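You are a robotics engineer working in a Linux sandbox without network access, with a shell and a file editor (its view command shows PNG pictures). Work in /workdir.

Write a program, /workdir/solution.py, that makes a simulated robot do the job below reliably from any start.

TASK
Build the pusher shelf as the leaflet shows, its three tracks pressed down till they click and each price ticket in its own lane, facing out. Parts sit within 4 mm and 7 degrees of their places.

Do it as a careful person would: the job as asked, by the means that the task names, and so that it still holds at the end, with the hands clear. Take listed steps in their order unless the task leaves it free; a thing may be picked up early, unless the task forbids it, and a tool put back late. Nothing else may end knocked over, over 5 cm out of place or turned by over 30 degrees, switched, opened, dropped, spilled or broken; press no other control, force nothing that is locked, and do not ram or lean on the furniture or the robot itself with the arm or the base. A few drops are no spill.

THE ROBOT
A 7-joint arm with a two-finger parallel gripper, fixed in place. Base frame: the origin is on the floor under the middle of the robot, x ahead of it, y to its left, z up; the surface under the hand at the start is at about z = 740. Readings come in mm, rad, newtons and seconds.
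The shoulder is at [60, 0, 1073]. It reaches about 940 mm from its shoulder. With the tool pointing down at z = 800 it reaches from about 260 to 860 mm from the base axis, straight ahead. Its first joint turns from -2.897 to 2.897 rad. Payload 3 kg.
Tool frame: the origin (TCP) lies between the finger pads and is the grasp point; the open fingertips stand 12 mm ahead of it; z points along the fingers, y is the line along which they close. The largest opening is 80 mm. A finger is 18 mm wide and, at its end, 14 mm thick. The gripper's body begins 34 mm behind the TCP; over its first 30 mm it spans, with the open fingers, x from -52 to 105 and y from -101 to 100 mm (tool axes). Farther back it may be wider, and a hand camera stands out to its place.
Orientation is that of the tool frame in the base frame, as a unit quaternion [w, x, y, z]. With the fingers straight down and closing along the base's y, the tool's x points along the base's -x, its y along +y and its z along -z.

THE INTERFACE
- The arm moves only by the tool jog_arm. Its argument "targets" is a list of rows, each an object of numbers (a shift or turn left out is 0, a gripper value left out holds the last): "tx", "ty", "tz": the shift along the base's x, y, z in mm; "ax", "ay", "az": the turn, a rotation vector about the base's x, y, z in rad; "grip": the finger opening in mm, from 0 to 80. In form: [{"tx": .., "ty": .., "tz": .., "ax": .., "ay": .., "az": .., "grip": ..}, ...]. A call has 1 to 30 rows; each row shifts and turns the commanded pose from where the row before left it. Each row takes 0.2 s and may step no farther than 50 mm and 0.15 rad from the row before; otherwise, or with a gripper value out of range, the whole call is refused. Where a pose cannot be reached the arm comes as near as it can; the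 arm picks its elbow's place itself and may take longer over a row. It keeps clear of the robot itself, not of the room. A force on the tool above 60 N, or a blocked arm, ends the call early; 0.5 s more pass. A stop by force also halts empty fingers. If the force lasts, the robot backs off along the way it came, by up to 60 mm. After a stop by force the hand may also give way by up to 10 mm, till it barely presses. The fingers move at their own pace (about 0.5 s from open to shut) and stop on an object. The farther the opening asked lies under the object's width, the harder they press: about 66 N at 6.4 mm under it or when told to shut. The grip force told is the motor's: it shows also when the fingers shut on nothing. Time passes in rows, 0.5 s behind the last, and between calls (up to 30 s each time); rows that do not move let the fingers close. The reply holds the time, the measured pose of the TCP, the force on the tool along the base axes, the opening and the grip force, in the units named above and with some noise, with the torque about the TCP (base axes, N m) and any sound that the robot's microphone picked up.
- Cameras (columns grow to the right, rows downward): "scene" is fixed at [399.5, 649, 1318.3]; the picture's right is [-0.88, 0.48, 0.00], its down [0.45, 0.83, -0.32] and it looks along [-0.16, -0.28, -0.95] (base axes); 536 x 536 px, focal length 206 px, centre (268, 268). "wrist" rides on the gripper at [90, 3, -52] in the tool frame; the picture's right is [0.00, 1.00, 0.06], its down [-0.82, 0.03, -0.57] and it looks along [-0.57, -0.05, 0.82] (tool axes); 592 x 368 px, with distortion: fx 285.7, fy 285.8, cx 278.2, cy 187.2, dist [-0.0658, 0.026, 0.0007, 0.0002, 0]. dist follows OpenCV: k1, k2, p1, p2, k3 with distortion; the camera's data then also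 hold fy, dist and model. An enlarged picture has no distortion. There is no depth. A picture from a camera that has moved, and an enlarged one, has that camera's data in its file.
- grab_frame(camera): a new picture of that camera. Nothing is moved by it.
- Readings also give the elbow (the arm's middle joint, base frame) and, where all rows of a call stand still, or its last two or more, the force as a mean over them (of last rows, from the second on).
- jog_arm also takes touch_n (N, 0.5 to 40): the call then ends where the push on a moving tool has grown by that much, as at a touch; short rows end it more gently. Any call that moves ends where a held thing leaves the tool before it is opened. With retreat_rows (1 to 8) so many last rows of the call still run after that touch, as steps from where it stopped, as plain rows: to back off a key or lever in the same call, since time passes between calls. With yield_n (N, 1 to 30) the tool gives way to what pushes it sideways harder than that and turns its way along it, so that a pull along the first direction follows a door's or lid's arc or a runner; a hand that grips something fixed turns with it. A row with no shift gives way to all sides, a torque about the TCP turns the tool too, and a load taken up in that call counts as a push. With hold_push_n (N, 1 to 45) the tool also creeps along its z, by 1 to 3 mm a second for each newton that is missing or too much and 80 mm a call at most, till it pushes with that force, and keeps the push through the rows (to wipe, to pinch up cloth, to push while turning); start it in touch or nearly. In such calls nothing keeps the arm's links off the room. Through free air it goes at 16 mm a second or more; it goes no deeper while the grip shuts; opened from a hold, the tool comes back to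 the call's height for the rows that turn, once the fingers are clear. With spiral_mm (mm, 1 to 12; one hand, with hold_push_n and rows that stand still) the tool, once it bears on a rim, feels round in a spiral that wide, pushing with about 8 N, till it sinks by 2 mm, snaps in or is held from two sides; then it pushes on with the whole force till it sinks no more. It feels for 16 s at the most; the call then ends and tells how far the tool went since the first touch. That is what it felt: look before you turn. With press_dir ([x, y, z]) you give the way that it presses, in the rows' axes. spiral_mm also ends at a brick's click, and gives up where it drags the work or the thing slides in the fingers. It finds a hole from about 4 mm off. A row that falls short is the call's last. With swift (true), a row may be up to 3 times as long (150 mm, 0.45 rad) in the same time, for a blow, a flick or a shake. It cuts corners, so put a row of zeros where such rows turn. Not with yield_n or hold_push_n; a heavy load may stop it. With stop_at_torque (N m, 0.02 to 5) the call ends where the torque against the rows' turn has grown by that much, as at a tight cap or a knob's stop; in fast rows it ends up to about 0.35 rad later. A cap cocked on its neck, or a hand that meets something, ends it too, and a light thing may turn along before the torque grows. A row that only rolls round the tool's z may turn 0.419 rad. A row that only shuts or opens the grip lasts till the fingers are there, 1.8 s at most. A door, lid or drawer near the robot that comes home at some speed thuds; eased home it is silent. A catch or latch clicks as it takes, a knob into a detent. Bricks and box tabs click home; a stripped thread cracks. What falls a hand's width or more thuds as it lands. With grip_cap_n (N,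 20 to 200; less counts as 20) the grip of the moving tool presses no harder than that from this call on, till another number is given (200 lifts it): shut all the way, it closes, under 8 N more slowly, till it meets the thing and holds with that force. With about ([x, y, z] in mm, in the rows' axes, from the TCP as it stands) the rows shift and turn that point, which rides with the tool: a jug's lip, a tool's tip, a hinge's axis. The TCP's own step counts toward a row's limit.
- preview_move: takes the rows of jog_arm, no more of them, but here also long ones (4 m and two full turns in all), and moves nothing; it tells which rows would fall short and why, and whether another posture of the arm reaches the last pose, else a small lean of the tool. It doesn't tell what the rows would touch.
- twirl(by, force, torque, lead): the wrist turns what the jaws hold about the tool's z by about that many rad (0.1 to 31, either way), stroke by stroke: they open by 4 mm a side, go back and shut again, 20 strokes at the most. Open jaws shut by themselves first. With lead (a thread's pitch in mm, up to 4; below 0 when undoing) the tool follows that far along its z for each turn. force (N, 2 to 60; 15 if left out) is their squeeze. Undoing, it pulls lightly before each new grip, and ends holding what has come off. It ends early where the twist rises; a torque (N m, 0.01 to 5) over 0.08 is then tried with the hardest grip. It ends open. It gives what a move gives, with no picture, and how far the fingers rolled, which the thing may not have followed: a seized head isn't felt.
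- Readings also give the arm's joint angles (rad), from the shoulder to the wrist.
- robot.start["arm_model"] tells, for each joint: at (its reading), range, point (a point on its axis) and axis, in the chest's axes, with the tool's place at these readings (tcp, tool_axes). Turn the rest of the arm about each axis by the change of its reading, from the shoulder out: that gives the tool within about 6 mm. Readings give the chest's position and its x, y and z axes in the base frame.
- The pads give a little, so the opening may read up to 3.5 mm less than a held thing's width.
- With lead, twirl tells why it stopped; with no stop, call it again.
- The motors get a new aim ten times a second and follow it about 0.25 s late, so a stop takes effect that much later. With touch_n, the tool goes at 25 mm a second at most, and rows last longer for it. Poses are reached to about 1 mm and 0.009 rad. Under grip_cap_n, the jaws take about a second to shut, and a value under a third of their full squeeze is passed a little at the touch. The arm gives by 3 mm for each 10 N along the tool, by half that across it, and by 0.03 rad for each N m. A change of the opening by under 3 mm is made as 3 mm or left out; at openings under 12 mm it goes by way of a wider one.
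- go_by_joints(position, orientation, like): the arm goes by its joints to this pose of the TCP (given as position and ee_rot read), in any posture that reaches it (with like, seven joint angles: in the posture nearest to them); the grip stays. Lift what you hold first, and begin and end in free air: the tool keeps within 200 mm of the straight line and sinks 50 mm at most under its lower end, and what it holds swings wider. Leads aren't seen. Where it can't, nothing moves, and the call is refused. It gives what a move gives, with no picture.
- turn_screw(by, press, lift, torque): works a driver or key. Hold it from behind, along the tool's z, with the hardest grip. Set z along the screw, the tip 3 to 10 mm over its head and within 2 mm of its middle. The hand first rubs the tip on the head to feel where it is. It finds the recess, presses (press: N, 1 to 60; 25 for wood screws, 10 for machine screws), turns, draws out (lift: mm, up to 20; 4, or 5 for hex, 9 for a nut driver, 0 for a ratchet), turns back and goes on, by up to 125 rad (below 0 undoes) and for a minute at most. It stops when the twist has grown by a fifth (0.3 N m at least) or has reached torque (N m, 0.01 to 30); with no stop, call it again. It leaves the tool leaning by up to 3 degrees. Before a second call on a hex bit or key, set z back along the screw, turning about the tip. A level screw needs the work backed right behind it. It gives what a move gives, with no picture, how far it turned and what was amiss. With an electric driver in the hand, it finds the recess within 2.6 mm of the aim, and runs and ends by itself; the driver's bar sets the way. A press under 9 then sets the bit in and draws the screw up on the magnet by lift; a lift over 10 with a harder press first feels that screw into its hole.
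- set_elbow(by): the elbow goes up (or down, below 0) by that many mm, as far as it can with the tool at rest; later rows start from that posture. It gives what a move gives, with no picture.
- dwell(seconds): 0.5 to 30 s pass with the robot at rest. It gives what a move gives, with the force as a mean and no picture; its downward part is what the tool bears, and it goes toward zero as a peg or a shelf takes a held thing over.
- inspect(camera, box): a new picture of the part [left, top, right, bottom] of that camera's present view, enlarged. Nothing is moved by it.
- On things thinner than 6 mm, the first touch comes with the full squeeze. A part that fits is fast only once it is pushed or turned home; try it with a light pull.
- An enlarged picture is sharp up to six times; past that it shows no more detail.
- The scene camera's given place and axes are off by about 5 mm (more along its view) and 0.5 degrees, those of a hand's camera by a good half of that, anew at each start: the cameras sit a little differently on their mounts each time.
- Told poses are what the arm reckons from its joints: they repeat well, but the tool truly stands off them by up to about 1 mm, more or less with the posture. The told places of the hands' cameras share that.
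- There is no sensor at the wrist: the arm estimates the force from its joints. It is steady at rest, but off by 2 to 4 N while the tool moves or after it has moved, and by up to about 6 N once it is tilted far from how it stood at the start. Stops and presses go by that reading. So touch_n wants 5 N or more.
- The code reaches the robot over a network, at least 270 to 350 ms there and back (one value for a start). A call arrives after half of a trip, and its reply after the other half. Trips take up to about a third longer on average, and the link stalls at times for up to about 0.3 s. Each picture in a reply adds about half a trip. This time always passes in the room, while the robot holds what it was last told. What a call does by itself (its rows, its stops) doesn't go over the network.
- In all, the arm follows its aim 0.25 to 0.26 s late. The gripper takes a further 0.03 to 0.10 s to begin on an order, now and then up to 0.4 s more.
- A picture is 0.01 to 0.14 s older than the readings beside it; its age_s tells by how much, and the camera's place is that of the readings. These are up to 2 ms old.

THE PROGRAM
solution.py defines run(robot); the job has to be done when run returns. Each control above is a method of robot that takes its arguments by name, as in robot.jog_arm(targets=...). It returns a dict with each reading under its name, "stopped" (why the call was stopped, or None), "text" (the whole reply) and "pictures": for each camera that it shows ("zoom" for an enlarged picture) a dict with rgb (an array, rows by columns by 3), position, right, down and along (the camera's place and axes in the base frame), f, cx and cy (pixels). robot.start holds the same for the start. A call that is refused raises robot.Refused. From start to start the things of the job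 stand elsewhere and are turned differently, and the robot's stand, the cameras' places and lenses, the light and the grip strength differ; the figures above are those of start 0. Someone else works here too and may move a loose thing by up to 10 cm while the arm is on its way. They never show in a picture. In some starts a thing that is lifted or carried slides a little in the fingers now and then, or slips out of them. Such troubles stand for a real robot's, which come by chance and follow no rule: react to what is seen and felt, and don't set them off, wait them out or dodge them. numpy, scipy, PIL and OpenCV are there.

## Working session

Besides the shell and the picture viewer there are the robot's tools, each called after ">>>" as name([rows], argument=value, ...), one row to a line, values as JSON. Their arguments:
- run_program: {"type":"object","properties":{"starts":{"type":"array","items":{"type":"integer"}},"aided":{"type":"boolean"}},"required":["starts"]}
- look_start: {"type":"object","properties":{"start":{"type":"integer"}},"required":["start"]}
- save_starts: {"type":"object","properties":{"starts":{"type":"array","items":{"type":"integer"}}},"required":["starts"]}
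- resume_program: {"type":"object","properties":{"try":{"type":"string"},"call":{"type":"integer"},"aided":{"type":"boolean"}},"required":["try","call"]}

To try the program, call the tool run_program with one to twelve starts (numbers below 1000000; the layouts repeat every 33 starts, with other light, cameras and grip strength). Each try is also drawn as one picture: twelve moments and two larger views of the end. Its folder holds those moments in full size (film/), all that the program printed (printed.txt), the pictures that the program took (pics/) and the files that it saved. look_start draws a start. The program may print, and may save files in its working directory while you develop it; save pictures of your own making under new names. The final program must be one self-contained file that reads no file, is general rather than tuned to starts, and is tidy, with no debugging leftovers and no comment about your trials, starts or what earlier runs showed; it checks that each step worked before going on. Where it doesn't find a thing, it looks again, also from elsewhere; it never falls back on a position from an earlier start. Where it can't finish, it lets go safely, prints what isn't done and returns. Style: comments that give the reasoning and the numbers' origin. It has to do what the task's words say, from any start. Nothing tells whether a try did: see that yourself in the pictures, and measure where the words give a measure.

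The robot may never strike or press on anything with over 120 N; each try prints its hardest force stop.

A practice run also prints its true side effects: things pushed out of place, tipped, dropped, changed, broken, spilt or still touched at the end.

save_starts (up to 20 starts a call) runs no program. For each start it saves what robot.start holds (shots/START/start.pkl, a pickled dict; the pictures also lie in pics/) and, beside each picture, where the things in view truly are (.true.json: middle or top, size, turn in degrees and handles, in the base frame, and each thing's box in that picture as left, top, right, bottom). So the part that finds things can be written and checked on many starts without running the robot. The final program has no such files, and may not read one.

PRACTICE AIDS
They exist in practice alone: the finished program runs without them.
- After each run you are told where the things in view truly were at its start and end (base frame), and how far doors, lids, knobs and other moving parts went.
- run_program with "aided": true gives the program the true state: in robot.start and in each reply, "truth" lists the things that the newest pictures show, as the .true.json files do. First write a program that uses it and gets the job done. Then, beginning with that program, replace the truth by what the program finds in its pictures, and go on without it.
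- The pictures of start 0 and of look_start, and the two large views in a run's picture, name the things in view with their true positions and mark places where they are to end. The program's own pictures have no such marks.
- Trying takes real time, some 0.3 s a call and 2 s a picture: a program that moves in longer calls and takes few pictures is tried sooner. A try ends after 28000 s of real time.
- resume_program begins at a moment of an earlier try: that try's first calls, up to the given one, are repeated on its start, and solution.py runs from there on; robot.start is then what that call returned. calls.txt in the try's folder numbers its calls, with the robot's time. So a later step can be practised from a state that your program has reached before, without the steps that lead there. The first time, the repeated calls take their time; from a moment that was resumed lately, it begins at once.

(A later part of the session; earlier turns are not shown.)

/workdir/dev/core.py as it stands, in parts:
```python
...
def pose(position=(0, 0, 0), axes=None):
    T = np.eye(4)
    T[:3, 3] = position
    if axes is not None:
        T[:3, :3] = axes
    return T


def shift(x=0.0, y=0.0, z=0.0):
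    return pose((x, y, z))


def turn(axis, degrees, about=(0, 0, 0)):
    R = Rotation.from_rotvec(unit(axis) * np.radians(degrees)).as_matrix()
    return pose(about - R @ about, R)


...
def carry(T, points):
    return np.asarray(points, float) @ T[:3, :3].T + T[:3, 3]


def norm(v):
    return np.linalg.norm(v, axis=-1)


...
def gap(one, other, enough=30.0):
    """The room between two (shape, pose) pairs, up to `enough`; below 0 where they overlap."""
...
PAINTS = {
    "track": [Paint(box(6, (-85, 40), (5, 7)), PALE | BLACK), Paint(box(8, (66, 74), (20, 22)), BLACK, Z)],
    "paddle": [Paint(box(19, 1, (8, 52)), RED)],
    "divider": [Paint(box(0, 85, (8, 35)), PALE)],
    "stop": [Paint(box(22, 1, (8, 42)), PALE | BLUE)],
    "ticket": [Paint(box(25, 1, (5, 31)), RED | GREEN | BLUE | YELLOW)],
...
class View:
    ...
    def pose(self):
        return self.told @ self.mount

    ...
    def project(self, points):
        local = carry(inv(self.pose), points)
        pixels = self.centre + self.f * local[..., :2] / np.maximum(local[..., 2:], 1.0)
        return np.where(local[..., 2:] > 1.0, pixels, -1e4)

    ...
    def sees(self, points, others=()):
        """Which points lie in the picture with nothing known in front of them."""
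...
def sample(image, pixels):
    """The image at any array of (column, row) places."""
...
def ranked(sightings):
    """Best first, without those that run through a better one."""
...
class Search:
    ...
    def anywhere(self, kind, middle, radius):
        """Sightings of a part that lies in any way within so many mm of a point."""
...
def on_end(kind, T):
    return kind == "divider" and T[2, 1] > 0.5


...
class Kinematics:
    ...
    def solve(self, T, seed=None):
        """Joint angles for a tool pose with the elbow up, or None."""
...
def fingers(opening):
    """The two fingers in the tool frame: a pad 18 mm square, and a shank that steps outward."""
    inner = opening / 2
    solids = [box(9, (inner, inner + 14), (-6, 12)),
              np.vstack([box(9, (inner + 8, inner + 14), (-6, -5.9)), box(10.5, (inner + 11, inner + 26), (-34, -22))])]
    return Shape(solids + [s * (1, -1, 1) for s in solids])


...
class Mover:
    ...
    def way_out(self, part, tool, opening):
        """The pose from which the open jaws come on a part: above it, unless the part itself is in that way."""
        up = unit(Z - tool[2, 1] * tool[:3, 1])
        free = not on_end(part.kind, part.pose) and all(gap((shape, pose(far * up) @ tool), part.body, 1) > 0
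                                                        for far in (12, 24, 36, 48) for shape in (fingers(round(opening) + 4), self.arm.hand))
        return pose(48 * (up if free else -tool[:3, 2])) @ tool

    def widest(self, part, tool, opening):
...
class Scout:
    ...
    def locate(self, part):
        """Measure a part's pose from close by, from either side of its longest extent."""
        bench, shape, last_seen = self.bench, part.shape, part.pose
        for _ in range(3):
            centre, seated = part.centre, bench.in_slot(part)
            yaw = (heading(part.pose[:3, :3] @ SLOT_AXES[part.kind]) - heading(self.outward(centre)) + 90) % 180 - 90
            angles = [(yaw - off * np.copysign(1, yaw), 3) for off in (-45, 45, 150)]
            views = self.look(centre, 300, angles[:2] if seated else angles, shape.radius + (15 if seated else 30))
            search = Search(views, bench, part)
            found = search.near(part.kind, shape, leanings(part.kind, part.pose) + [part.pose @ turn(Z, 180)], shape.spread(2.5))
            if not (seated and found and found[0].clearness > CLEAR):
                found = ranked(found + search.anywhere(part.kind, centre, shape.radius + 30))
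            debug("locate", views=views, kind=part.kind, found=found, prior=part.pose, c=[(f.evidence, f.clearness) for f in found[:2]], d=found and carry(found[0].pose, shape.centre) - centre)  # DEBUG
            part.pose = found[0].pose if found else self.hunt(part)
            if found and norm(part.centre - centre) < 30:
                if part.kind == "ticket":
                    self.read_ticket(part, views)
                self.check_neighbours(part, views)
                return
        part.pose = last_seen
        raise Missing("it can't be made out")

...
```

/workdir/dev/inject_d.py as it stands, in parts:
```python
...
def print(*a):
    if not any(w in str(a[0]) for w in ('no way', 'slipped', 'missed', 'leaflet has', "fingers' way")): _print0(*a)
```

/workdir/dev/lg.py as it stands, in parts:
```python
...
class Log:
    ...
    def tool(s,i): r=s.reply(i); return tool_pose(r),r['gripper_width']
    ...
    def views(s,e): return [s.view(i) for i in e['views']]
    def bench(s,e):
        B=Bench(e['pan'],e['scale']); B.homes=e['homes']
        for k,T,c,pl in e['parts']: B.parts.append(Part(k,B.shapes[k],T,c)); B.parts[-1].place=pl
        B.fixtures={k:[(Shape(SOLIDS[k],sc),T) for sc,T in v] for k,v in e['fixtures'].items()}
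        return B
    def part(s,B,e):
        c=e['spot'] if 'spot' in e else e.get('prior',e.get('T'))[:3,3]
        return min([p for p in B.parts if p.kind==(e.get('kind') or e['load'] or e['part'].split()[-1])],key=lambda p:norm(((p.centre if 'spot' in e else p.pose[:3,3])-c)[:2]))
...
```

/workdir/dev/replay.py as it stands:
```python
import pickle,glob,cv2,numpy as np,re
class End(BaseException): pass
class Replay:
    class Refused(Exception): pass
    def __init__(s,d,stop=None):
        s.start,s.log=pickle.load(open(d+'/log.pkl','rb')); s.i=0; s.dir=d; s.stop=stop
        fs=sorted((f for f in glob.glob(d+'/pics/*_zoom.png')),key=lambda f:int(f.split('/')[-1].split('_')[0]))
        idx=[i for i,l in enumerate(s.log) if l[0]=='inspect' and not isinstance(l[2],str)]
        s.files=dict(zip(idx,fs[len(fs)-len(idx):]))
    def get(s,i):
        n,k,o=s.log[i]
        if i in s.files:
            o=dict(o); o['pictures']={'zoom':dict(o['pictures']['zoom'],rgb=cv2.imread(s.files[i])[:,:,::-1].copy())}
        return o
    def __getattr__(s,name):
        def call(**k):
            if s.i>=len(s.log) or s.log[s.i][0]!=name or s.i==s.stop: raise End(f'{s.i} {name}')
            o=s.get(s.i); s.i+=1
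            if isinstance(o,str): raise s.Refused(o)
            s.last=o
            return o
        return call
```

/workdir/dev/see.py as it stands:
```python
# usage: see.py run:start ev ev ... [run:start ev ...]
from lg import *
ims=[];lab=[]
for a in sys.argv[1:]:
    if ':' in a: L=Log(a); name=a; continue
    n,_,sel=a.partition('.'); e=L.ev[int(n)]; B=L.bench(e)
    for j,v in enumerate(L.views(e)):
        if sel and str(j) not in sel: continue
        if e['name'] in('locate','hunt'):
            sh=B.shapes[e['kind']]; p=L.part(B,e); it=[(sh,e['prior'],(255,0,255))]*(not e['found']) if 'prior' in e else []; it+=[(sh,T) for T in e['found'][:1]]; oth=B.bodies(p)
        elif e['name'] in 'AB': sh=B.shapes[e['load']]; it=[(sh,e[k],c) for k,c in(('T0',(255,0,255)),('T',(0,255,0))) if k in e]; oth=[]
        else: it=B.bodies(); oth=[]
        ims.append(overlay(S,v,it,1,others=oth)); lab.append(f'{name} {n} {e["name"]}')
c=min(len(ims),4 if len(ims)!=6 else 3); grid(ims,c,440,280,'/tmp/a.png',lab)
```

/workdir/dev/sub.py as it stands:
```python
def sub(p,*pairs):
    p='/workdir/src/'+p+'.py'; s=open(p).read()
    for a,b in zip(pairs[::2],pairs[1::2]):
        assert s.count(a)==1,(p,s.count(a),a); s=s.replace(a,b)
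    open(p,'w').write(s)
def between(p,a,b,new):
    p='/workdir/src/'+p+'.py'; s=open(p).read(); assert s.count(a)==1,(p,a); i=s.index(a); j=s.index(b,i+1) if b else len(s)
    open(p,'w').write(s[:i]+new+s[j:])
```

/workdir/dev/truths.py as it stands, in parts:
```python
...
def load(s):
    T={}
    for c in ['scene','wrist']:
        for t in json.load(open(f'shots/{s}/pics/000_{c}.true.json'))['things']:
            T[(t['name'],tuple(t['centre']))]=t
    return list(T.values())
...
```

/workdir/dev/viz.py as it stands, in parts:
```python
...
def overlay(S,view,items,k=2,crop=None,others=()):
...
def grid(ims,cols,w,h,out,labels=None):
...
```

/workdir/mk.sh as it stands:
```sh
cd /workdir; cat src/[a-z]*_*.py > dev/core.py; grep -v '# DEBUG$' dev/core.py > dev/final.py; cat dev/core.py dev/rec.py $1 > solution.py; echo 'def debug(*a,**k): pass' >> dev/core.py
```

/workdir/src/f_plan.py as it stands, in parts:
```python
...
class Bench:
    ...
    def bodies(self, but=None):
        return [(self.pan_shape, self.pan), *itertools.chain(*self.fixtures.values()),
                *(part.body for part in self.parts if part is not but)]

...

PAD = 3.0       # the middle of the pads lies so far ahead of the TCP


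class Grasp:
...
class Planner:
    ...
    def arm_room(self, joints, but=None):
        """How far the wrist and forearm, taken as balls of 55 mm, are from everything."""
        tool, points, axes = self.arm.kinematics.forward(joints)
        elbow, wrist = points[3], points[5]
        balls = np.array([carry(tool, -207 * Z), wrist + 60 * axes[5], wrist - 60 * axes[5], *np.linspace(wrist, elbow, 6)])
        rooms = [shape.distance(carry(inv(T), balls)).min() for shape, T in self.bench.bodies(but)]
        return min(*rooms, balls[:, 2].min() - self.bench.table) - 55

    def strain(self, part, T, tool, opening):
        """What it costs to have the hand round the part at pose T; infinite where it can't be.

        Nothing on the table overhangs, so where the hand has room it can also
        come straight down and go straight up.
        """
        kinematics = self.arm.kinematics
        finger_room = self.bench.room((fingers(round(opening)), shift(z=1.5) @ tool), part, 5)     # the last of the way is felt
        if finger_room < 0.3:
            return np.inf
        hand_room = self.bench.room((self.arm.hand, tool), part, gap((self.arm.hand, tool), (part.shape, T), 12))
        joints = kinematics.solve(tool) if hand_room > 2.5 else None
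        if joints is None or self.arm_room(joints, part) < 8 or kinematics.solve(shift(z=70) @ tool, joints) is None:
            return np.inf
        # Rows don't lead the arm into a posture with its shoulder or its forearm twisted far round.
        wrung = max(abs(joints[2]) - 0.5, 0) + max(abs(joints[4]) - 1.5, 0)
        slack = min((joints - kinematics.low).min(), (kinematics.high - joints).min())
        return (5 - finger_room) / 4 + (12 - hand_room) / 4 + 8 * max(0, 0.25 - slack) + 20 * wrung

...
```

```bash
cd /workdir/dev && cat > /tmp/e.py <<'E'
from sub import *
sub('f_plan','''        if joints is None or self.arm_room(joints, part) < 8 or kinematics.solve(shift(z=70) @ tool, joints) is None:
''','''        drawn_back = shift(z=70) @ tool @ shift(z=-WAY_OUT * on_end(part.kind, T))
        if joints is None or self.arm_room(joints, part) < 8 or kinematics.solve(drawn_back, joints) is None:
''','''PAD = 3.0       # the middle of the pads lies so far ahead of the TCP
''','''PAD = 3.0       # the middle of the pads lies so far ahead of the TCP
WAY_OUT = 48.0  # the fingers' length: so far from a part they are clear of it
''')
sub('g_move','''        free = not on_end(part.kind, part.pose) and all(gap((shape, pose(far * up) @ tool), part.body, 1) > 0
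                                                        for far in (12, 24, 36, 48) for shape in (fingers(round(opening) + 4), self.arm.hand))
        return pose(48 * (up if free else -tool[:3, 2])) @ tool
''','''        free = all(gap((shape, pose(WAY_OUT * share * up) @ tool), part.body, 1) > 0
                   for share in (0.25, 0.5, 0.75, 1) for shape in (fingers(round(opening) + 4), self.arm.hand))
        return pose(WAY_OUT * (up if free and not on_end(part.kind, part.pose) else -tool[:3, 2])) @ tool
''')
sub('h_look','''                found = ranked(found + search.anywhere(part.kind, centre, shape.radius + 30))
''','''                found = ranked(found + search.anywhere(part.kind, centre, shape.radius + 30))
                # Of two that show about as well, it is the one that lies where it should.
                found.sort(key=lambda seen: -seen.evidence * (1.5 if norm(carry(seen.pose, shape.centre) - centre) < 30 else 1))
''')
E
PYTHONPATH=. python /tmp/e.py; cd ..; sh mk.sh
cat > dev/judge.py <<'E'
# judges the runs of a batch from the program's log and prints the episodes
import sys,glob,os
for d in sorted(glob.glob('runs/%03d_*'%int(sys.argv[1]))): print(d, os.listdir(d)); break
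E
python dev/judge.py 14
```

```text
runs/014_start101 ['.link', 'solution.py', 'printed.txt', 'pics']
```

>>> run_program(starts=[104,125,26,137,138])

```text
start 104: the program ran to its end; ended at 1463 s after 644 calls; force stops 0; side effects: none; picture: runs/017_start104/film.png
truly, at the start (base frame, mm): lane divider middle [497.0, 378.0, 786.0], turned 105.0 degrees; lane divider middle [489.0, 410.0, 786.0], turned 105.0 degrees; lane divider middle [480.0, 441.0, 786.0], turned 105.0 degrees; lane divider middle [472.0, 473.0, 786.0], turned 105.0 degrees; pusher paddle middle [516.0, -166.0, 777.0], turned -76.0 degrees; pusher paddle middle [496.0, -86.0, 777.0], turned -76.0 degrees; pusher paddle middle [475.0, -6.0, 777.0], turned -76.0 degrees; lane stop middle [804.0, -142.0, 772.0], turned -77.0 degrees; lane stop middle [785.0, -62.0, 772.0], turned -77.0 degrees; lane stop middle [766.0, 19.0, 772.0], turned -77.0 degrees; chuck price ticket middle [674.0, -109.0, 765.0], turned 102.0 degrees; lean price ticket middle [691.0, -189.0, 765.0], turned 102.0 degrees; round price ticket middle [657.0, -28.0, 765.0], turned 102.0 degrees; pusher track middle [429.0, 499.0, 759.0], turned 110.0 degrees; pusher track middle [447.0, 568.0, 760.0], turned 105.0 degrees; pusher track middle [403.0, 707.0, 748.0], turned 75.0 degrees
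truly, at the end (base frame, mm): lane divider middle [696.0, 119.0, 789.0], turned -62.0 degrees; lane divider middle [658.0, 189.0, 789.0], turned -62.0 degrees; lane divider middle [621.0, 258.0, 789.0], turned -62.0 degrees; lane divider middle [584.0, 328.0, 789.0], turned -62.0 degrees; pusher paddle middle [734.0, 185.0, 803.0], turned -62.0 degrees; pusher paddle middle [697.0, 254.0, 803.0], turned -62.0 degrees; pusher paddle middle [660.0, 324.0, 803.0], turned 118.0 degrees; lane stop middle [579.0, 102.0, 775.0], turned -62.0 degrees; lane stop middle [542.0, 172.0, 775.0], turned 118.0 degrees; lane stop middle [505.0, 241.0, 775.0], turned 118.0 degrees; chuck price ticket middle [481.0, 229.0, 768.0], turned -62.0 degrees; lean price ticket middle [519.0, 159.0, 768.0], turned -63.0 degrees; round price ticket middle [556.0, 90.0, 768.0], turned -62.0 degrees; pusher track middle [677.0, 154.0, 763.0], turned -62.0 degrees; pusher track middle [639.0, 223.0, 763.0], turned -62.0 degrees; pusher track middle [602.0, 293.0, 763.0], turned -62.0 degrees
The leaflet has the tickets, from the left: red, green, blue
The shelf is built.
real 1147 cpu 128

start 125: the program ran to its end; ended at 1595 s after 704 calls; force stops 0; side effects: none; picture: runs/017_start125/film.png
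truly, at the start (base frame, mm): lane divider middle [239.0, 480.0, 799.0], turned 128.0 degrees; lane divider middle [216.0, 509.0, 799.0], turned 128.0 degrees; lane divider middle [193.0, 539.0, 799.0], turned 128.0 degrees; lane divider middle [169.0, 568.0, 799.0], turned 128.0 degrees; pusher paddle middle [595.0, 206.0, 788.0], turned 146.0 degrees; pusher paddle middle [673.0, 153.0, 788.0], turned -28.0 degrees; pusher paddle middle [751.0, 100.0, 788.0], turned 146.0 degrees; lane stop middle [461.0, 139.0, 783.0], turned 124.0 degrees; lane stop middle [514.0, 61.0, 783.0], turned 124.0 degrees; lane stop middle [567.0, -17.0, 783.0], turned 124.0 degrees; chuck price ticket middle [434.0, -34.0, 775.0], turned 120.0 degrees; lean price ticket middle [387.0, 48.0, 775.0], turned -60.0 degrees; round price ticket middle [481.0, -116.0, 775.0], turned -60.0 degrees; pusher track middle [125.0, 715.0, 769.0], turned 115.0 degrees; pusher track middle [204.0, 678.0, 769.0], turned -65.0 degrees; pusher track middle [17.0, 777.0, 755.0], turned 115.0 degrees
truly, at the end (base frame, mm): lane divider middle [468.0, 259.0, 803.0], turned -55.0 degrees; lane divider middle [417.0, 332.0, 803.0], turned -55.0 degrees; lane divider middle [366.0, 407.0, 803.0], turned -55.0 degrees; lane divider middle [314.0, 481.0, 803.0], turned -55.0 degrees; pusher paddle middle [401.0, 486.0, 818.0], turned -55.0 degrees; pusher paddle middle [453.0, 412.0, 818.0], turned -55.0 degrees; pusher paddle middle [504.0, 338.0, 818.0], turned 125.0 degrees; lane stop middle [236.0, 372.0, 787.0], turned 125.0 degrees; lane stop middle [287.0, 297.0, 787.0], turned 125.0 degrees; lane stop middle [339.0, 223.0, 787.0], turned 125.0 degrees; chuck price ticket middle [211.0, 354.0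, 778.0], turned -55.0 degrees; lean price ticket middle [263.0, 280.0, 778.0], turned -55.0 degrees; round price ticket middle [314.0, 206.0, 778.0], turned -55.0 degrees; pusher track middle [442.0, 295.0, 773.0], turned -55.0 degrees; pusher track middle [391.0, 369.0, 773.0], turned -55.0 degrees; pusher track middle [340.0, 443.0, 773.0], turned -55.0 degrees
The leaflet has the tickets, from the left: red, green, blue
stop: it slipped out of the fingers
The shelf is built.
real 1282 cpu 132

start 26: the program ran to its end; ended at 1484 s after 690 calls; force stops 0; side effects: none; picture: runs/017_start26/film.png
truly, at the start (base frame, mm): lane divider middle [239.0, 480.0, 799.0], turned 128.0 degrees; lane divider middle [216.0, 509.0, 799.0], turned 128.0 degrees; lane divider middle [193.0, 539.0, 799.0], turned 128.0 degrees; lane divider middle [169.0, 568.0, 799.0], turned 128.0 degrees; pusher paddle middle [595.0, 206.0, 788.0], turned 146.0 degrees; pusher paddle middle [673.0, 153.0, 788.0], turned -28.0 degrees; pusher paddle middle [751.0, 100.0, 788.0], turned 146.0 degrees; lane stop middle [461.0, 139.0, 783.0], turned 124.0 degrees; lane stop middle [514.0, 61.0, 783.0], turned 124.0 degrees; lane stop middle [567.0, -17.0, 783.0], turned 124.0 degrees; chuck price ticket middle [434.0, -34.0, 775.0], turned 120.0 degrees; lean price ticket middle [387.0, 48.0, 775.0], turned -60.0 degrees; round price ticket middle [481.0, -116.0, 775.0], turned -60.0 degrees; pusher track middle [125.0, 715.0, 769.0], turned 115.0 degrees; pusher track middle [204.0, 678.0, 769.0], turned -65.0 degrees; pusher track middle [17.0, 777.0, 755.0], turned 115.0 degrees
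truly, at the end (base frame, mm): lane divider middle [470.0, 256.0, 803.0], turned -54.0 degrees; lane divider middle [418.0, 329.0, 803.0], turned -54.0 degrees; lane divider middle [363.0, 405.0, 803.0], turned -54.0 degrees; lane divider middle [313.0, 475.0, 803.0], turned -54.0 degrees; pusher paddle middle [400.0, 482.0, 818.0], turned 126.0 degrees; pusher paddle middle [452.0, 409.0, 818.0], turned -55.0 degrees; pusher paddle middle [504.0, 336.0, 818.0], turned 126.0 degrees; lane stop middle [236.0, 364.0, 787.0], turned 126.0 degrees; lane stop middle [289.0, 292.0, 787.0], turned -54.0 degrees; lane stop middle [341.0, 218.0, 787.0], turned 126.0 degrees; chuck price ticket middle [212.0, 347.0, 778.0], turned -54.0 degrees; lean price ticket middle [264.0, 274.0, 778.0], turned -54.0 degrees; round price ticket middle [317.0, 201.0, 778.0], turned -54.0 degrees; pusher track middle [391.0, 365.0, 773.0], turned -54.0 degrees; pusher track middle [444.0, 292.0, 773.0], turned -54.0 degrees; pusher track middle [339.0, 438.0, 773.0], turned -54.0 degrees
The leaflet has the tickets, from the left: red, green, blue
divider: it slipped out of the fingers
divider: it slipped out of the fingers
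The shelf is built.
real 1157 cpu 132

start 137: the program ran to its end; ended at 1173 s after 422 calls; force stops 0; side effects: none; picture: runs/017_start137/film.png
truly, at the start (base frame, mm): lane divider middle [497.0, 378.0, 786.0], turned 105.0 degrees; lane divider middle [489.0, 409.0, 786.0], turned 105.0 degrees; lane divider middle [480.0, 441.0, 786.0], turned 105.0 degrees; lane divider middle [472.0, 473.0, 786.0], turned 105.0 degrees; pusher paddle middle [516.0, -166.0, 777.0], turned -76.0 degrees; pusher paddle middle [496.0, -86.0, 777.0], turned -76.0 degrees; pusher paddle middle [475.0, -6.0, 777.0], turned -76.0 degrees; lane stop middle [804.0, -142.0, 772.0], turned -77.0 degrees; lane stop middle [785.0, -62.0, 772.0], turned -77.0 degrees; lane stop middle [766.0, 19.0, 772.0], turned -77.0 degrees; chuck price ticket middle [674.0, -109.0, 765.0], turned 102.0 degrees; lean price ticket middle [691.0, -190.0, 765.0], turned 102.0 degrees; round price ticket middle [657.0, -28.0, 765.0], turned 102.0 degrees; pusher track middle [429.0, 499.0, 759.0], turned 110.0 degrees; pusher track middle [447.0, 568.0, 760.0], turned 105.0 degrees; pusher track middle [403.0, 707.0, 748.0], turned 75.0 degrees
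truly, at the end (base frame, mm): lane divider middle [497.0, 378.0, 786.0], turned 105.0 degrees; lane divider middle [489.0, 409.0, 786.0], turned 105.0 degrees; lane divider middle [480.0, 441.0, 786.0], turned 105.0 degrees; lane divider middle [472.0, 473.0, 786.0], turned 105.0 degrees; pusher paddle middle [516.0, -166.0, 777.0], turned -76.0 degrees; pusher paddle middle [496.0, -86.0, 777.0], turned -76.0 degrees; pusher paddle middle [475.0, -6.0, 777.0], turned -76.0 degrees; lane stop middle [804.0, -142.0, 772.0], turned -77.0 degrees; lane stop middle [785.0, -62.0, 772.0], turned -77.0 degrees; lane stop middle [766.0, 19.0, 772.0], turned -77.0 degrees; chuck price ticket middle [674.0, -109.0, 765.0], turned 102.0 degrees; lean price ticket middle [691.0, -190.0, 765.0], turned 102.0 degrees; round price ticket middle [657.0, -28.0, 765.0], turned 102.0 degrees; pusher track middle [640.0, 217.0, 763.0], turned -64.0 degrees; pusher track middle [675.0, 146.0, 763.0], turned -64.0 degrees; pusher track middle [403.0, 707.0, 748.0], turned 75.0 degrees
The leaflet has the tickets, from the left: red, green, blue
track: it is out of sight
track: it is out of sight
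track: it is out of sight
track: it is out of sight
track: it is out of sight
track: it is out of sight
track: it is out of sight
Stopped: the tracks couldn't all be fitted
Not done: 1 track(s) not fitted; 3 paddle(s) not fitted; 4 divider(s) not fitted; 3 stop(s) not fitted; 3 ticket(s) not fitted
real 993 cpu 344

start 138: the program ran to its end; ended at 401 s after 127 calls; force stops 0; side effects: none; picture: runs/017_start138/film.png
truly, at the start (base frame, mm): lane divider middle [473.0, 384.0, 804.0], turned 102.0 degrees; lane divider middle [465.0, 418.0, 804.0], turned 102.0 degrees; lane divider middle [458.0, 452.0, 804.0], turned 102.0 degrees; lane divider middle [451.0, 486.0, 804.0], turned 102.0 degrees; pusher paddle middle [582.0, -214.0, 794.0], turned -81.0 degrees; pusher paddle middle [568.0, -128.0, 794.0], turned -86.0 degrees; pusher paddle middle [554.0, -41.0, 794.0], turned 95.0 degrees; lane stop middle [728.0, -155.0, 789.0], turned -76.0 degrees; lane stop middle [707.0, -70.0, 789.0], turned 106.0 degrees; lane stop middle [686.0, 14.0, 789.0], turned -76.0 degrees; chuck price ticket middle [400.0, -140.0, 781.0], turned 102.0 degrees; lean price ticket middle [382.0, -55.0, 781.0], turned -78.0 degrees; round price ticket middle [418.0, -226.0, 781.0], turned -78.0 degrees; pusher track middle [468.0, 578.0, 776.0], turned -66.0 degrees; pusher track middle [469.0, 767.0, 764.0], turned 84.0 degrees; pusher track middle [417.0, 641.0, 776.0], turned 102.0 degrees
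truly, at the end (base frame, mm): lane divider middle [473.0, 384.0, 804.0], turned 102.0 degrees; lane divider middle [465.0, 418.0, 804.0], turned 102.0 degrees; lane divider middle [458.0, 452.0, 804.0], turned 102.0 degrees; lane divider middle [451.0, 486.0, 804.0], turned 102.0 degrees; pusher paddle middle [582.0, -214.0, 794.0], turned -81.0 degrees; pusher paddle middle [568.0, -128.0, 794.0], turned -86.0 degrees; pusher paddle middle [554.0, -41.0, 794.0], turned 95.0 degrees; lane stop middle [728.0, -155.0, 789.0], turned -76.0 degrees; lane stop middle [707.0, -70.0, 789.0], turned 106.0 degrees; lane stop middle [686.0, 14.0, 789.0], turned -76.0 degrees; chuck price ticket middle [400.0, -140.0, 781.0], turned 102.0 degrees; lean price ticket middle [382.0, -55.0, 781.0], turned -78.0 degrees; round price ticket middle [418.0, -226.0, 781.0], turned -78.0 degrees; pusher track middle [469.0, 767.0, 764.0], turned 84.0 degrees; pusher track middle [417.0, 641.0, 776.0], turned 102.0 degrees; paddle holder middle [568.0, -128.0, 760.0], turned 99.0 degrees
The leaflet has the tickets, from the left: red, green, blue
Stopped: the rack wasn't found
Not done: 3 track(s) not fitted; 3 paddle(s) not fitted; 4 divider(s) not fitted; 3 stop(s) not fitted; 3 ticket(s) not fitted
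real 388 cpu 127
```

```bash
cd /workdir && head -22 runs/017_start137/ev.txt | cut -c1-150; echo; head -14 runs/017_start138/ev.txt | cut -c1-150; grep -n stock runs/017_start138/ev.txt | cut -c1-150
```

```text
0@2 guess score=0.74
1@24 leaflet c=((91,0.36,1.06),(51,0.19,0.96))
2@26 order best=(0.11,(0,1,2)) second=0.05
3@42 rack c=((272,0.14))
4@42 holder c=((79,0.31),(61,0.29))
5@42 holder c=((61,0.29),(42,0.27))
6@42 holder c=((42,0.27))
7@42 found divider c=((63,0.21),(51,0.17),(51,0.17),(40,0.13))
8@42 found paddle c=((23,0.25),(22,0.25),(17.85,0.19))
9@42 found ticket c=((24,0.23),(24,0.20),(20,0.22))
10@42 found stop c=((21,0.15),(20,0.14),(15.94,0.14))
11@42 found track c=()
12@42 found track c=((57,0.18))
13@42 found track c=((47,0.14))
14@42 found track c=((40,0.12))
15@42 stock scale=94 mount=[-1.0 0.1 -1.6 0.3 -0.1 -0.1]
16@48 locate kind=track c=((36,0.20)) d=[0.4 0.7 -10.9]
17@48 neighbour c=((33,0.17)) d=[0.1 -0.4 0.4 -0.5 0.3 -0.1]
18@48 plan part=track way=18:0>0s(0)
19@54 take short=-0.44 off=[0.6 0.5 0.1 0.1 -0.2 -0.1] w=17.99 opening=18.20
20@55 A q=0.85 d=[1.0 -0.0 -1.6 0.3 -0.4 -0.1]
21@56 haul n=42 top=160

0@2 guess score=0.73
1@24 leaflet c=((110,0.40,1.06),(61,0.20,0.94))
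2@26 order best=(0.09,(0,1,2)) second=0.04
3@42 rack c=()
4@42 holder c=((85,0.31),(75,0.30))
5@42 holder c=((75,0.30))
6@42 holder c=((65,0.30))
7@42 found divider c=()
8@42 found paddle c=((33,0.21),(30,0.24),(29,0.19))
9@42 found ticket c=((25,0.22),(22,0.29),(18.24,0.23))
10@42 found stop c=((31,0.21),(31,0.21),(29,0.23))
11@42 found track c=()
12@42 found divider c=()
13@42 found track c=()
76:75@126 stock scale=99 mount=[-1.9 1.0 -2.7 0.2 -0.2 -0.4]
```

```bash
cd /workdir && cat > /tmp/l.py <<'E'
import sys; sys.path.insert(0,'dev')
from lg import *
ims=[];lab=[]
for r,n in (('17:137',15),('17:138',75)):
    L=Log(r); e=L.ev[n]; B=L.bench(e)
    for v in L.views(e)[:3]:
        ims.append(overlay(S,v,[p.body for p in B.parts if p.kind=='track'],1)); lab.append(r)
grid(ims,3,592,368,'/tmp/a.png',lab)
E
python /tmp/l.py; sed -n '/^class View/,/^class EdgeScan/p' src/c_fit.py; sed -n '40,56p' runs/017_start137/ev.txt | cut -c1-120
```

```text
class View:
    """A picture without distortion, and the camera that took it.

    `mount` is the correction of the camera's told pose. It is shared by all its
    views, so that a calibration also improves the pictures taken before it.
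    `screens` are the (shape, pose) pairs of the robot that were in the way.
    """

    def __init__(self, picture, mount, screens=()):
        self.rgb = np.asarray(picture["rgb"], np.float32)
        # On a log scale an edge counts the same in light and in shade; the 25
        # grey levels keep the grain of black things from counting as edges.
        self.log = np.log(cv2.GaussianBlur(self.rgb, (0, 0), 0.6) + 25)
        self.f = picture["f"]
        self.centre = np.array([picture["cx"], picture["cy"]]) - 0.5
        self.size = np.array(self.rgb.shape[1::-1])
        axes = np.column_stack([picture["right"], picture["down"], picture["along"]])
        self.told = pose(picture["position"], Rotation.from_matrix(axes).as_matrix())
        self.mount, self.screens = mount, list(screens)

    @property
    def pose(self):
        return self.told @ self.mount

    @property
    def eye(self):
        return self.pose[:3, 3]

    def project(self, points):
        local = carry(inv(self.pose), points)
        pixels = self.centre + self.f * local[..., :2] / np.maximum(local[..., 2:], 1.0)
        return np.where(local[..., 2:] > 1.0, pixels, -1e4)

    def inside(self, pixels, border=2):
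        return np.all((pixels >= border) & (pixels <= self.size - 1 - border), axis=-1)

    def sees(self, points, others=()):
        """Which points lie in the picture with nothing known in front of them."""
        seen = self.inside(self.project(points))
        eye = self.eye
        rays = unit(points - eye)
        for shape, T in [*self.screens, *others]:
            near = seen & (norm(np.cross(rays, carry(T, shape.centre) - eye)) < shape.radius + 2)
            if near.any():
                back = inv(T)
                seen[near] = ~shape.hides(carry(back, points[near]), carry(back, eye), 0.6)
        return seen

    def rays(self, pixels):
        """Directions through the pixels, one mm deep."""
        return np.concatenate([(pixels - self.centre) / self.f, np.ones_like(pixels[..., :1])], -1) @ self.pose[:3, :3].T

    def colours(self):
        """Each pixel's colour. The ratios lie midway between the kit's paints and its greys."""
        smooth = cv2.GaussianBlur(self.rgb, (0, 0), 0.8) + 8
        r, g, b = smooth.transpose(2, 0, 1)
        tests = [(r > 1.5 * g) & (r > 1.35 * b), (g > 1.3 * r) & (g > 1.12 * b), (b > 1.25 * r) & (b > 0.9 * g),
                 np.minimum(r, g) > 1.6 * b, smooth.max(2) < 92]
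        return np.select(tests, [RED, GREEN, BLUE, YELLOW, BLACK], PALE).astype(np.uint8)

    def colours_at(self, points, others=()):
        """The colours at those of the points that can be seen."""
        columns, rows = np.rint(self.project(points[self.sees(points, others)])).astype(int).T
        return self.colours[rows, columns]

    def edge_maps(self):
        """For each direction, how clearly (0 to 1) an edge runs that way through each pixel."""
        gx, gy = (cv2.Sobel(self.log, cv2.CV_32F, *order, scale=0.25) for order in ((1, 0), (0, 1)))
        xx, yy, xy = (cv2.GaussianBlur((a * b).mean(2), (0, 0), 0.7) for a, b in ((gx, gx), (gy, gy), (gx, gy)))
        power = np.hypot(xx - yy, 2 * xy)
        # A third of any picture is blank, and shows how grainy the camera is.
        strength = power / (power + max(0.015 ** 2, 8 * np.percentile(power, 30)))
        doubled = np.arctan2(-2 * xy, yy - xx)
        return np.array([strength * np.maximum(np.cos(doubled - 2 * np.pi * k / DIRECTIONS), 0) ** 4
                         for k in range(DIRECTIONS)], np.float32)

    def segments(self):
        """The ends of the straight edges in the picture, in brightness and in hue."""
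        detector = cv2.createLineSegmentDetector(cv2.LSD_REFINE_STD, 1.0, 0.6, 0.9)
        layers = self.log.mean(2) - 3.2, self.log[..., 0] - self.log[..., 2] + 1.2
        found = [detector.detect(np.clip(105 * layer, 0, 255).astype(np.uint8))[0] for layer in layers]
        ends = np.vstack([np.zeros((0, 2, 2))] + [f.reshape(-1, 2, 2) for f in found if f is not None])
        return ends[norm(ends[:, 1] - ends[:, 0]) > 11]


def direction_of(step):
    """The number of the edge map that belongs to a step in the picture."""
    return np.rint(np.arctan2(step[..., 1], step[..., 0]) * (DIRECTIONS / np.pi)).astype(np.int32) % DIRECTIONS


def sample(image, pixels):
    """The image at any array of (column, row) places."""
    flat = pixels.reshape(-1, 2).astype(np.float32)
    # OpenCV takes maps of under 32768 rows and columns only.
    grid = np.pad(flat, ((0, 1024 - len(flat) % 1024), (0, 0))).reshape(-1, 1024, 2)
    values = cv2.remap(image, grid, None, cv2.INTER_LINEAR, borderMode=cv2.BORDER_REPLICATE)
    return values.reshape(-1, *image.shape[2:])[:len(flat)].reshape(pixels.shape[:-1] + image.shape[2:])


def visible_edges(shape, T, eye):
    """The edge pieces that show from the eye (base frame), and how much each counts."""
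    a, b, n1, n2 = shape.edges.transpose(1, 0, 2)
    eye = carry(inv(T), eye)
    sight = unit(eye - (a + b) / 2)
    face1, face2 = np.sum(sight * n1, 1), np.sum(sight * n2, 1)
    if shape.marked:
        weight = 1.0 * (face1 > 0.03)
    else:
        # An outline nearly always shows, a sharp crease mostly, a blunt one hardly.
        crease = (face1 > 0) & (face2 > 0) & (np.sum(n1 * n2, 1) < 0.5)
        weight = 1.0 * ((face1 > 0) != (face2 > 0)) + 0.5 * crease
        for share in (0.2, 0.8):
            weight[shape.hides(a + share * (b - a), eye, -0.15)] = 0
    edges = shape.edges[weight > 0] @ T[:3, :3].T
    edges[:, :2] += T[:3, 3]
    return edges, weight[weight > 0]


class EdgeScan:
39@118 click ok=True z=0.26
40@127 locate kind=track c=() d=()
41@133 hunt kind=track c=()
42@141 hunt kind=track c=()
43@141 TROUBLE what=it is out of sight
44@157 rack c=((334,0.18),(136,0.15))
45@157 holder c=((81,0.31),(61,0.30))
46@157 holder c=((61,0.30),(40,0.26))
47@157 holder c=((40,0.26))
48@157 found divider c=((60,0.21),(52,0.17),(50,0.17),(39,0.12))
49@157 found paddle c=((23,0.25),(20,0.23),(19.78,0.21))
50@157 found ticket c=((25,0.24),(24,0.21),(19.73,0.21))
51@157 found stop c=((21,0.15),(18.09,0.13),(16.40,0.14))
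52@157 found track c=()
53@157 found track c=((56,0.17))
54@157 stock scale=94 mount=[-1.0 0.1 -1.6 0.3 -0.1 -0.1]
55@163 locate kind=track c=() d=()
```

View /tmp/a.png

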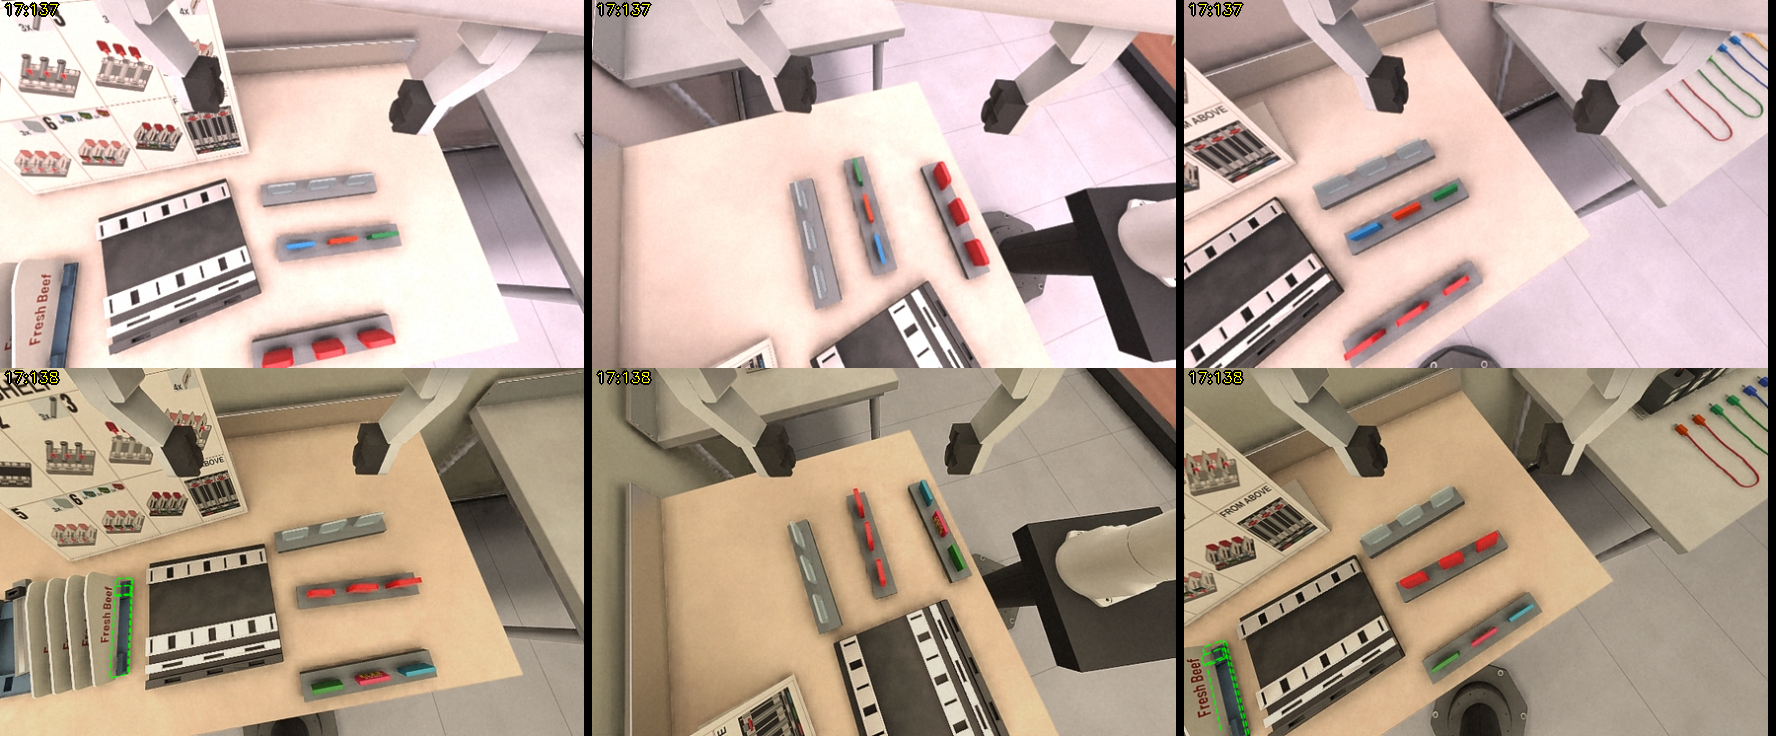

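```bash
cd /workdir && cat > dev/t_col.py <<'E'
from lg import *
R={}
def rgb(v,pts,others):
    pts=pts[v.sees(pts,others)]
    return sample(cv2.GaussianBlur(v.rgb,(0,0),.8),v.project(pts)) if len(pts) else np.zeros((0,3))
G=lambda *a:np.array(list(itertools.product(*a)),float)
for d in sorted(glob.glob('runs/01[2-9]_*')):
    try: L=Log(d)
    except Exception: continue
    st=d.split('start')[1]
    if st in R or (st=='26' and '013' in d) or '012_start7' in d: continue
    e=[e for e in L.ev if e['name']=='stock'][0]; B=L.bench(e); V=L.views(e); s=B.scale; C=collections.defaultdict(list)
    if st=='138':
        B.parts=[p for p in B.parts if p.kind not in('track','divider')]
        B.fixtures['rack']=[(B.shapes['rack'],pose((473,384,B.table))@turn(Z,102))]
    for v in V:
        C['rail'].append(rgb(v,carry(B.pan,s*G((-105,-63,-21,21,63,105),(-60,-48,90,102),[0.1])),B.bodies()[1:]))
        C['floor'].append(rgb(v,carry(B.pan,s*G(range(-100,101,40),(0,20,40),[-11.2])),B.bodies()[1:]))
        C['rack'].append(rgb(v,carry(B.fixtures['rack'][0][1],s*PAINTS['rack'][0].points),B.bodies()))
        for _,T in B.fixtures['holder']: C['holder'].append(rgb(v,carry(T,s*G((-44,44),(-18,18),[16.6])),B.bodies()))
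    seen=collections.Counter()
    for e in L.ev:
        if e['name']=='locate' and (e['found'] or st=='137') and seen[e['kind']]<6:
            k=e['kind']; seen[k]+=1; B=L.bench(e); p=L.part(B,e); T=e['found'][0] if e['found'] else e['prior']
            for v in L.views(e):
                if k=='track':
                    if (v.eye-T[:3,3])@T[:3,2]>0: C['socket'].append(rgb(v,carry(T,s*PAINTS[k][1].points),B.bodies(p)))
                elif k=='ticket':
                    C[p.colour].append(rgb(v,carry(T,s*np.linspace((-25,0,32),(25,0,32),15)),B.bodies(p)))
                else: C[k].append(rgb(v,carry(T,s*PAINTS[k][0].points),B.bodies(p)))
    R[st]={k:np.vstack(v) for k,v in C.items()}
pickle.dump(R,open('dev/col.pkl','wb'))
K=['rail','floor','holder','rack','socket','blue','green','red','stop']
print(K)
for st,C in R.items(): print(st.rjust(3),' | '.join('%3d %3d %3d'%tuple(np.median(C[k],0)) if k in C else ' '*11 for k in K))
E
python dev/t_col.py
```

```text
['rail', 'floor', 'holder', 'rack', 'socket', 'blue', 'green', 'red', 'stop']
numpy/_core/fromnumeric.py:3860: RuntimeWarning: Mean of empty slice.
  return _methods._mean(a, axis=axis, dtype=dtype,
numpy/_core/_methods.py:136: RuntimeWarning: invalid value encountered in divide
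  ret = um.true_divide(
Traceback (most recent call last):
  File "/workdir/dev/t_col.py", line 35, in <module>
    for st,C in R.items(): print(st.rjust(3),' | '.join('%3d %3d %3d'%tuple(np.median(C[k],0)) if k in C else ' '*11 for k in K))
                                             ~~~~~~~~~~^^^^^^^^^^^^^^^^^^^^^^^^^^^^^^^^^^^^^^^^^^^^^^^^^^^^^^^^^^^^^^^^^^^^^^^^^
  File "/workdir/dev/t_col.py", line 35, in <genexpr>
    for st,C in R.items(): print(st.rjust(3),' | '.join('%3d %3d %3d'%tuple(np.median(C[k],0)) if k in C else ' '*11 for k in K))
                                                        ~~~~~~~~~~~~~^~~~~~~~~~~~~~~~~~~~~~~~~
ValueError: cannot convert float NaN to integer
```

```bash
cd /workdir && cat > /tmp/l.py <<'E'
import pickle,numpy as np
R=pickle.load(open('dev/col.pkl','rb'))
K=['rail','floor','holder','rack','socket','blue','green','red']
print(K)
for st,C in R.items(): print(st.rjust(3),'|'.join('%d,%d,%d'%tuple(np.median(C[k],0)) if len(C.get(k,[])) else '-' for k in K),np.percentile(C['socket'].max(1),[25,75]).round() if len(C.get('socket',[])) else '')
E
python /tmp/l.py; python dev/see.py 17:137 40 16.0
```

```text
['rail', 'floor', 'holder', 'rack', 'socket', 'blue', 'green', 'red']
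  3 209,215,206|64,66,62|-|-|43,45,42|63,143,166|56,125,65|196,71,84 [41. 53.]
  0 203,208,183|61,63,54|-|-|50,51,46|52,148,202|52,150,79|226,65,30 [47. 61.]
  1 247,246,225|77,76,69|-|-|55,54,50|57,159,203|63,157,76|246,63,53 [49. 67.]
 12 168,173,164|49,52,49|-|-|42,44,42|46,160,203|51,146,70|232,57,60 [39. 50.]
  7 185,195,197|55,60,60|-|-|46,50,50|68,150,203|64,143,94|203,80,66 [45. 61.]
  9 231,249,239|71,76,72|-|-|48,52,51|64,163,210|58,159,81|222,71,69 [47. 64.]
104 183,186,187|54,56,57|-|-|54,56,57|-|-|- [50. 67.]
105 204,196,189|62,59,56|-|-|48,46,43|50,121,170|45,120,67|192,53,29 [39. 54.]
109 205,209,221|58,59,63|-|-|41,43,46|42,131,177|44,128,61|208,50,73 [41. 50.]
112 230,211,213|71,65,66|-|-|54,51,50|58,145,178|66,143,72|240,61,82 [43. 62.]
125 184,197,179|56,62,55|-|-|48,53,49|51,179,232|66,167,79|246,70,49 [47. 63.]
101 217,209,201|68,66,64|-|-|55,54,53|68,153,236|75,123,39|251,80,33 [39. 62.]
103 193,177,178|58,53,53|-|-|52,48,47|44,140,176|-|226,47,66 [44. 60.]
107 198,203,203|62,65,65|-|-|48,49,50|62,149,193|68,150,92|217,80,78 [45. 58.]
110 253,253,253|78,82,80|-|-|57,61,58|60,159,214|-|221,49,45 [56. 74.]
137 253,242,244|86,77,77|-|-|70,63,64|-|-|- [63. 91.]
138 211,193,166|69,63,52|-|-|-|-|-|- 
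 26 202,217,217|61,66,65|-|-|51,55,56|65,136,191|60,136,92|187,81,62 [50. 72.]
```

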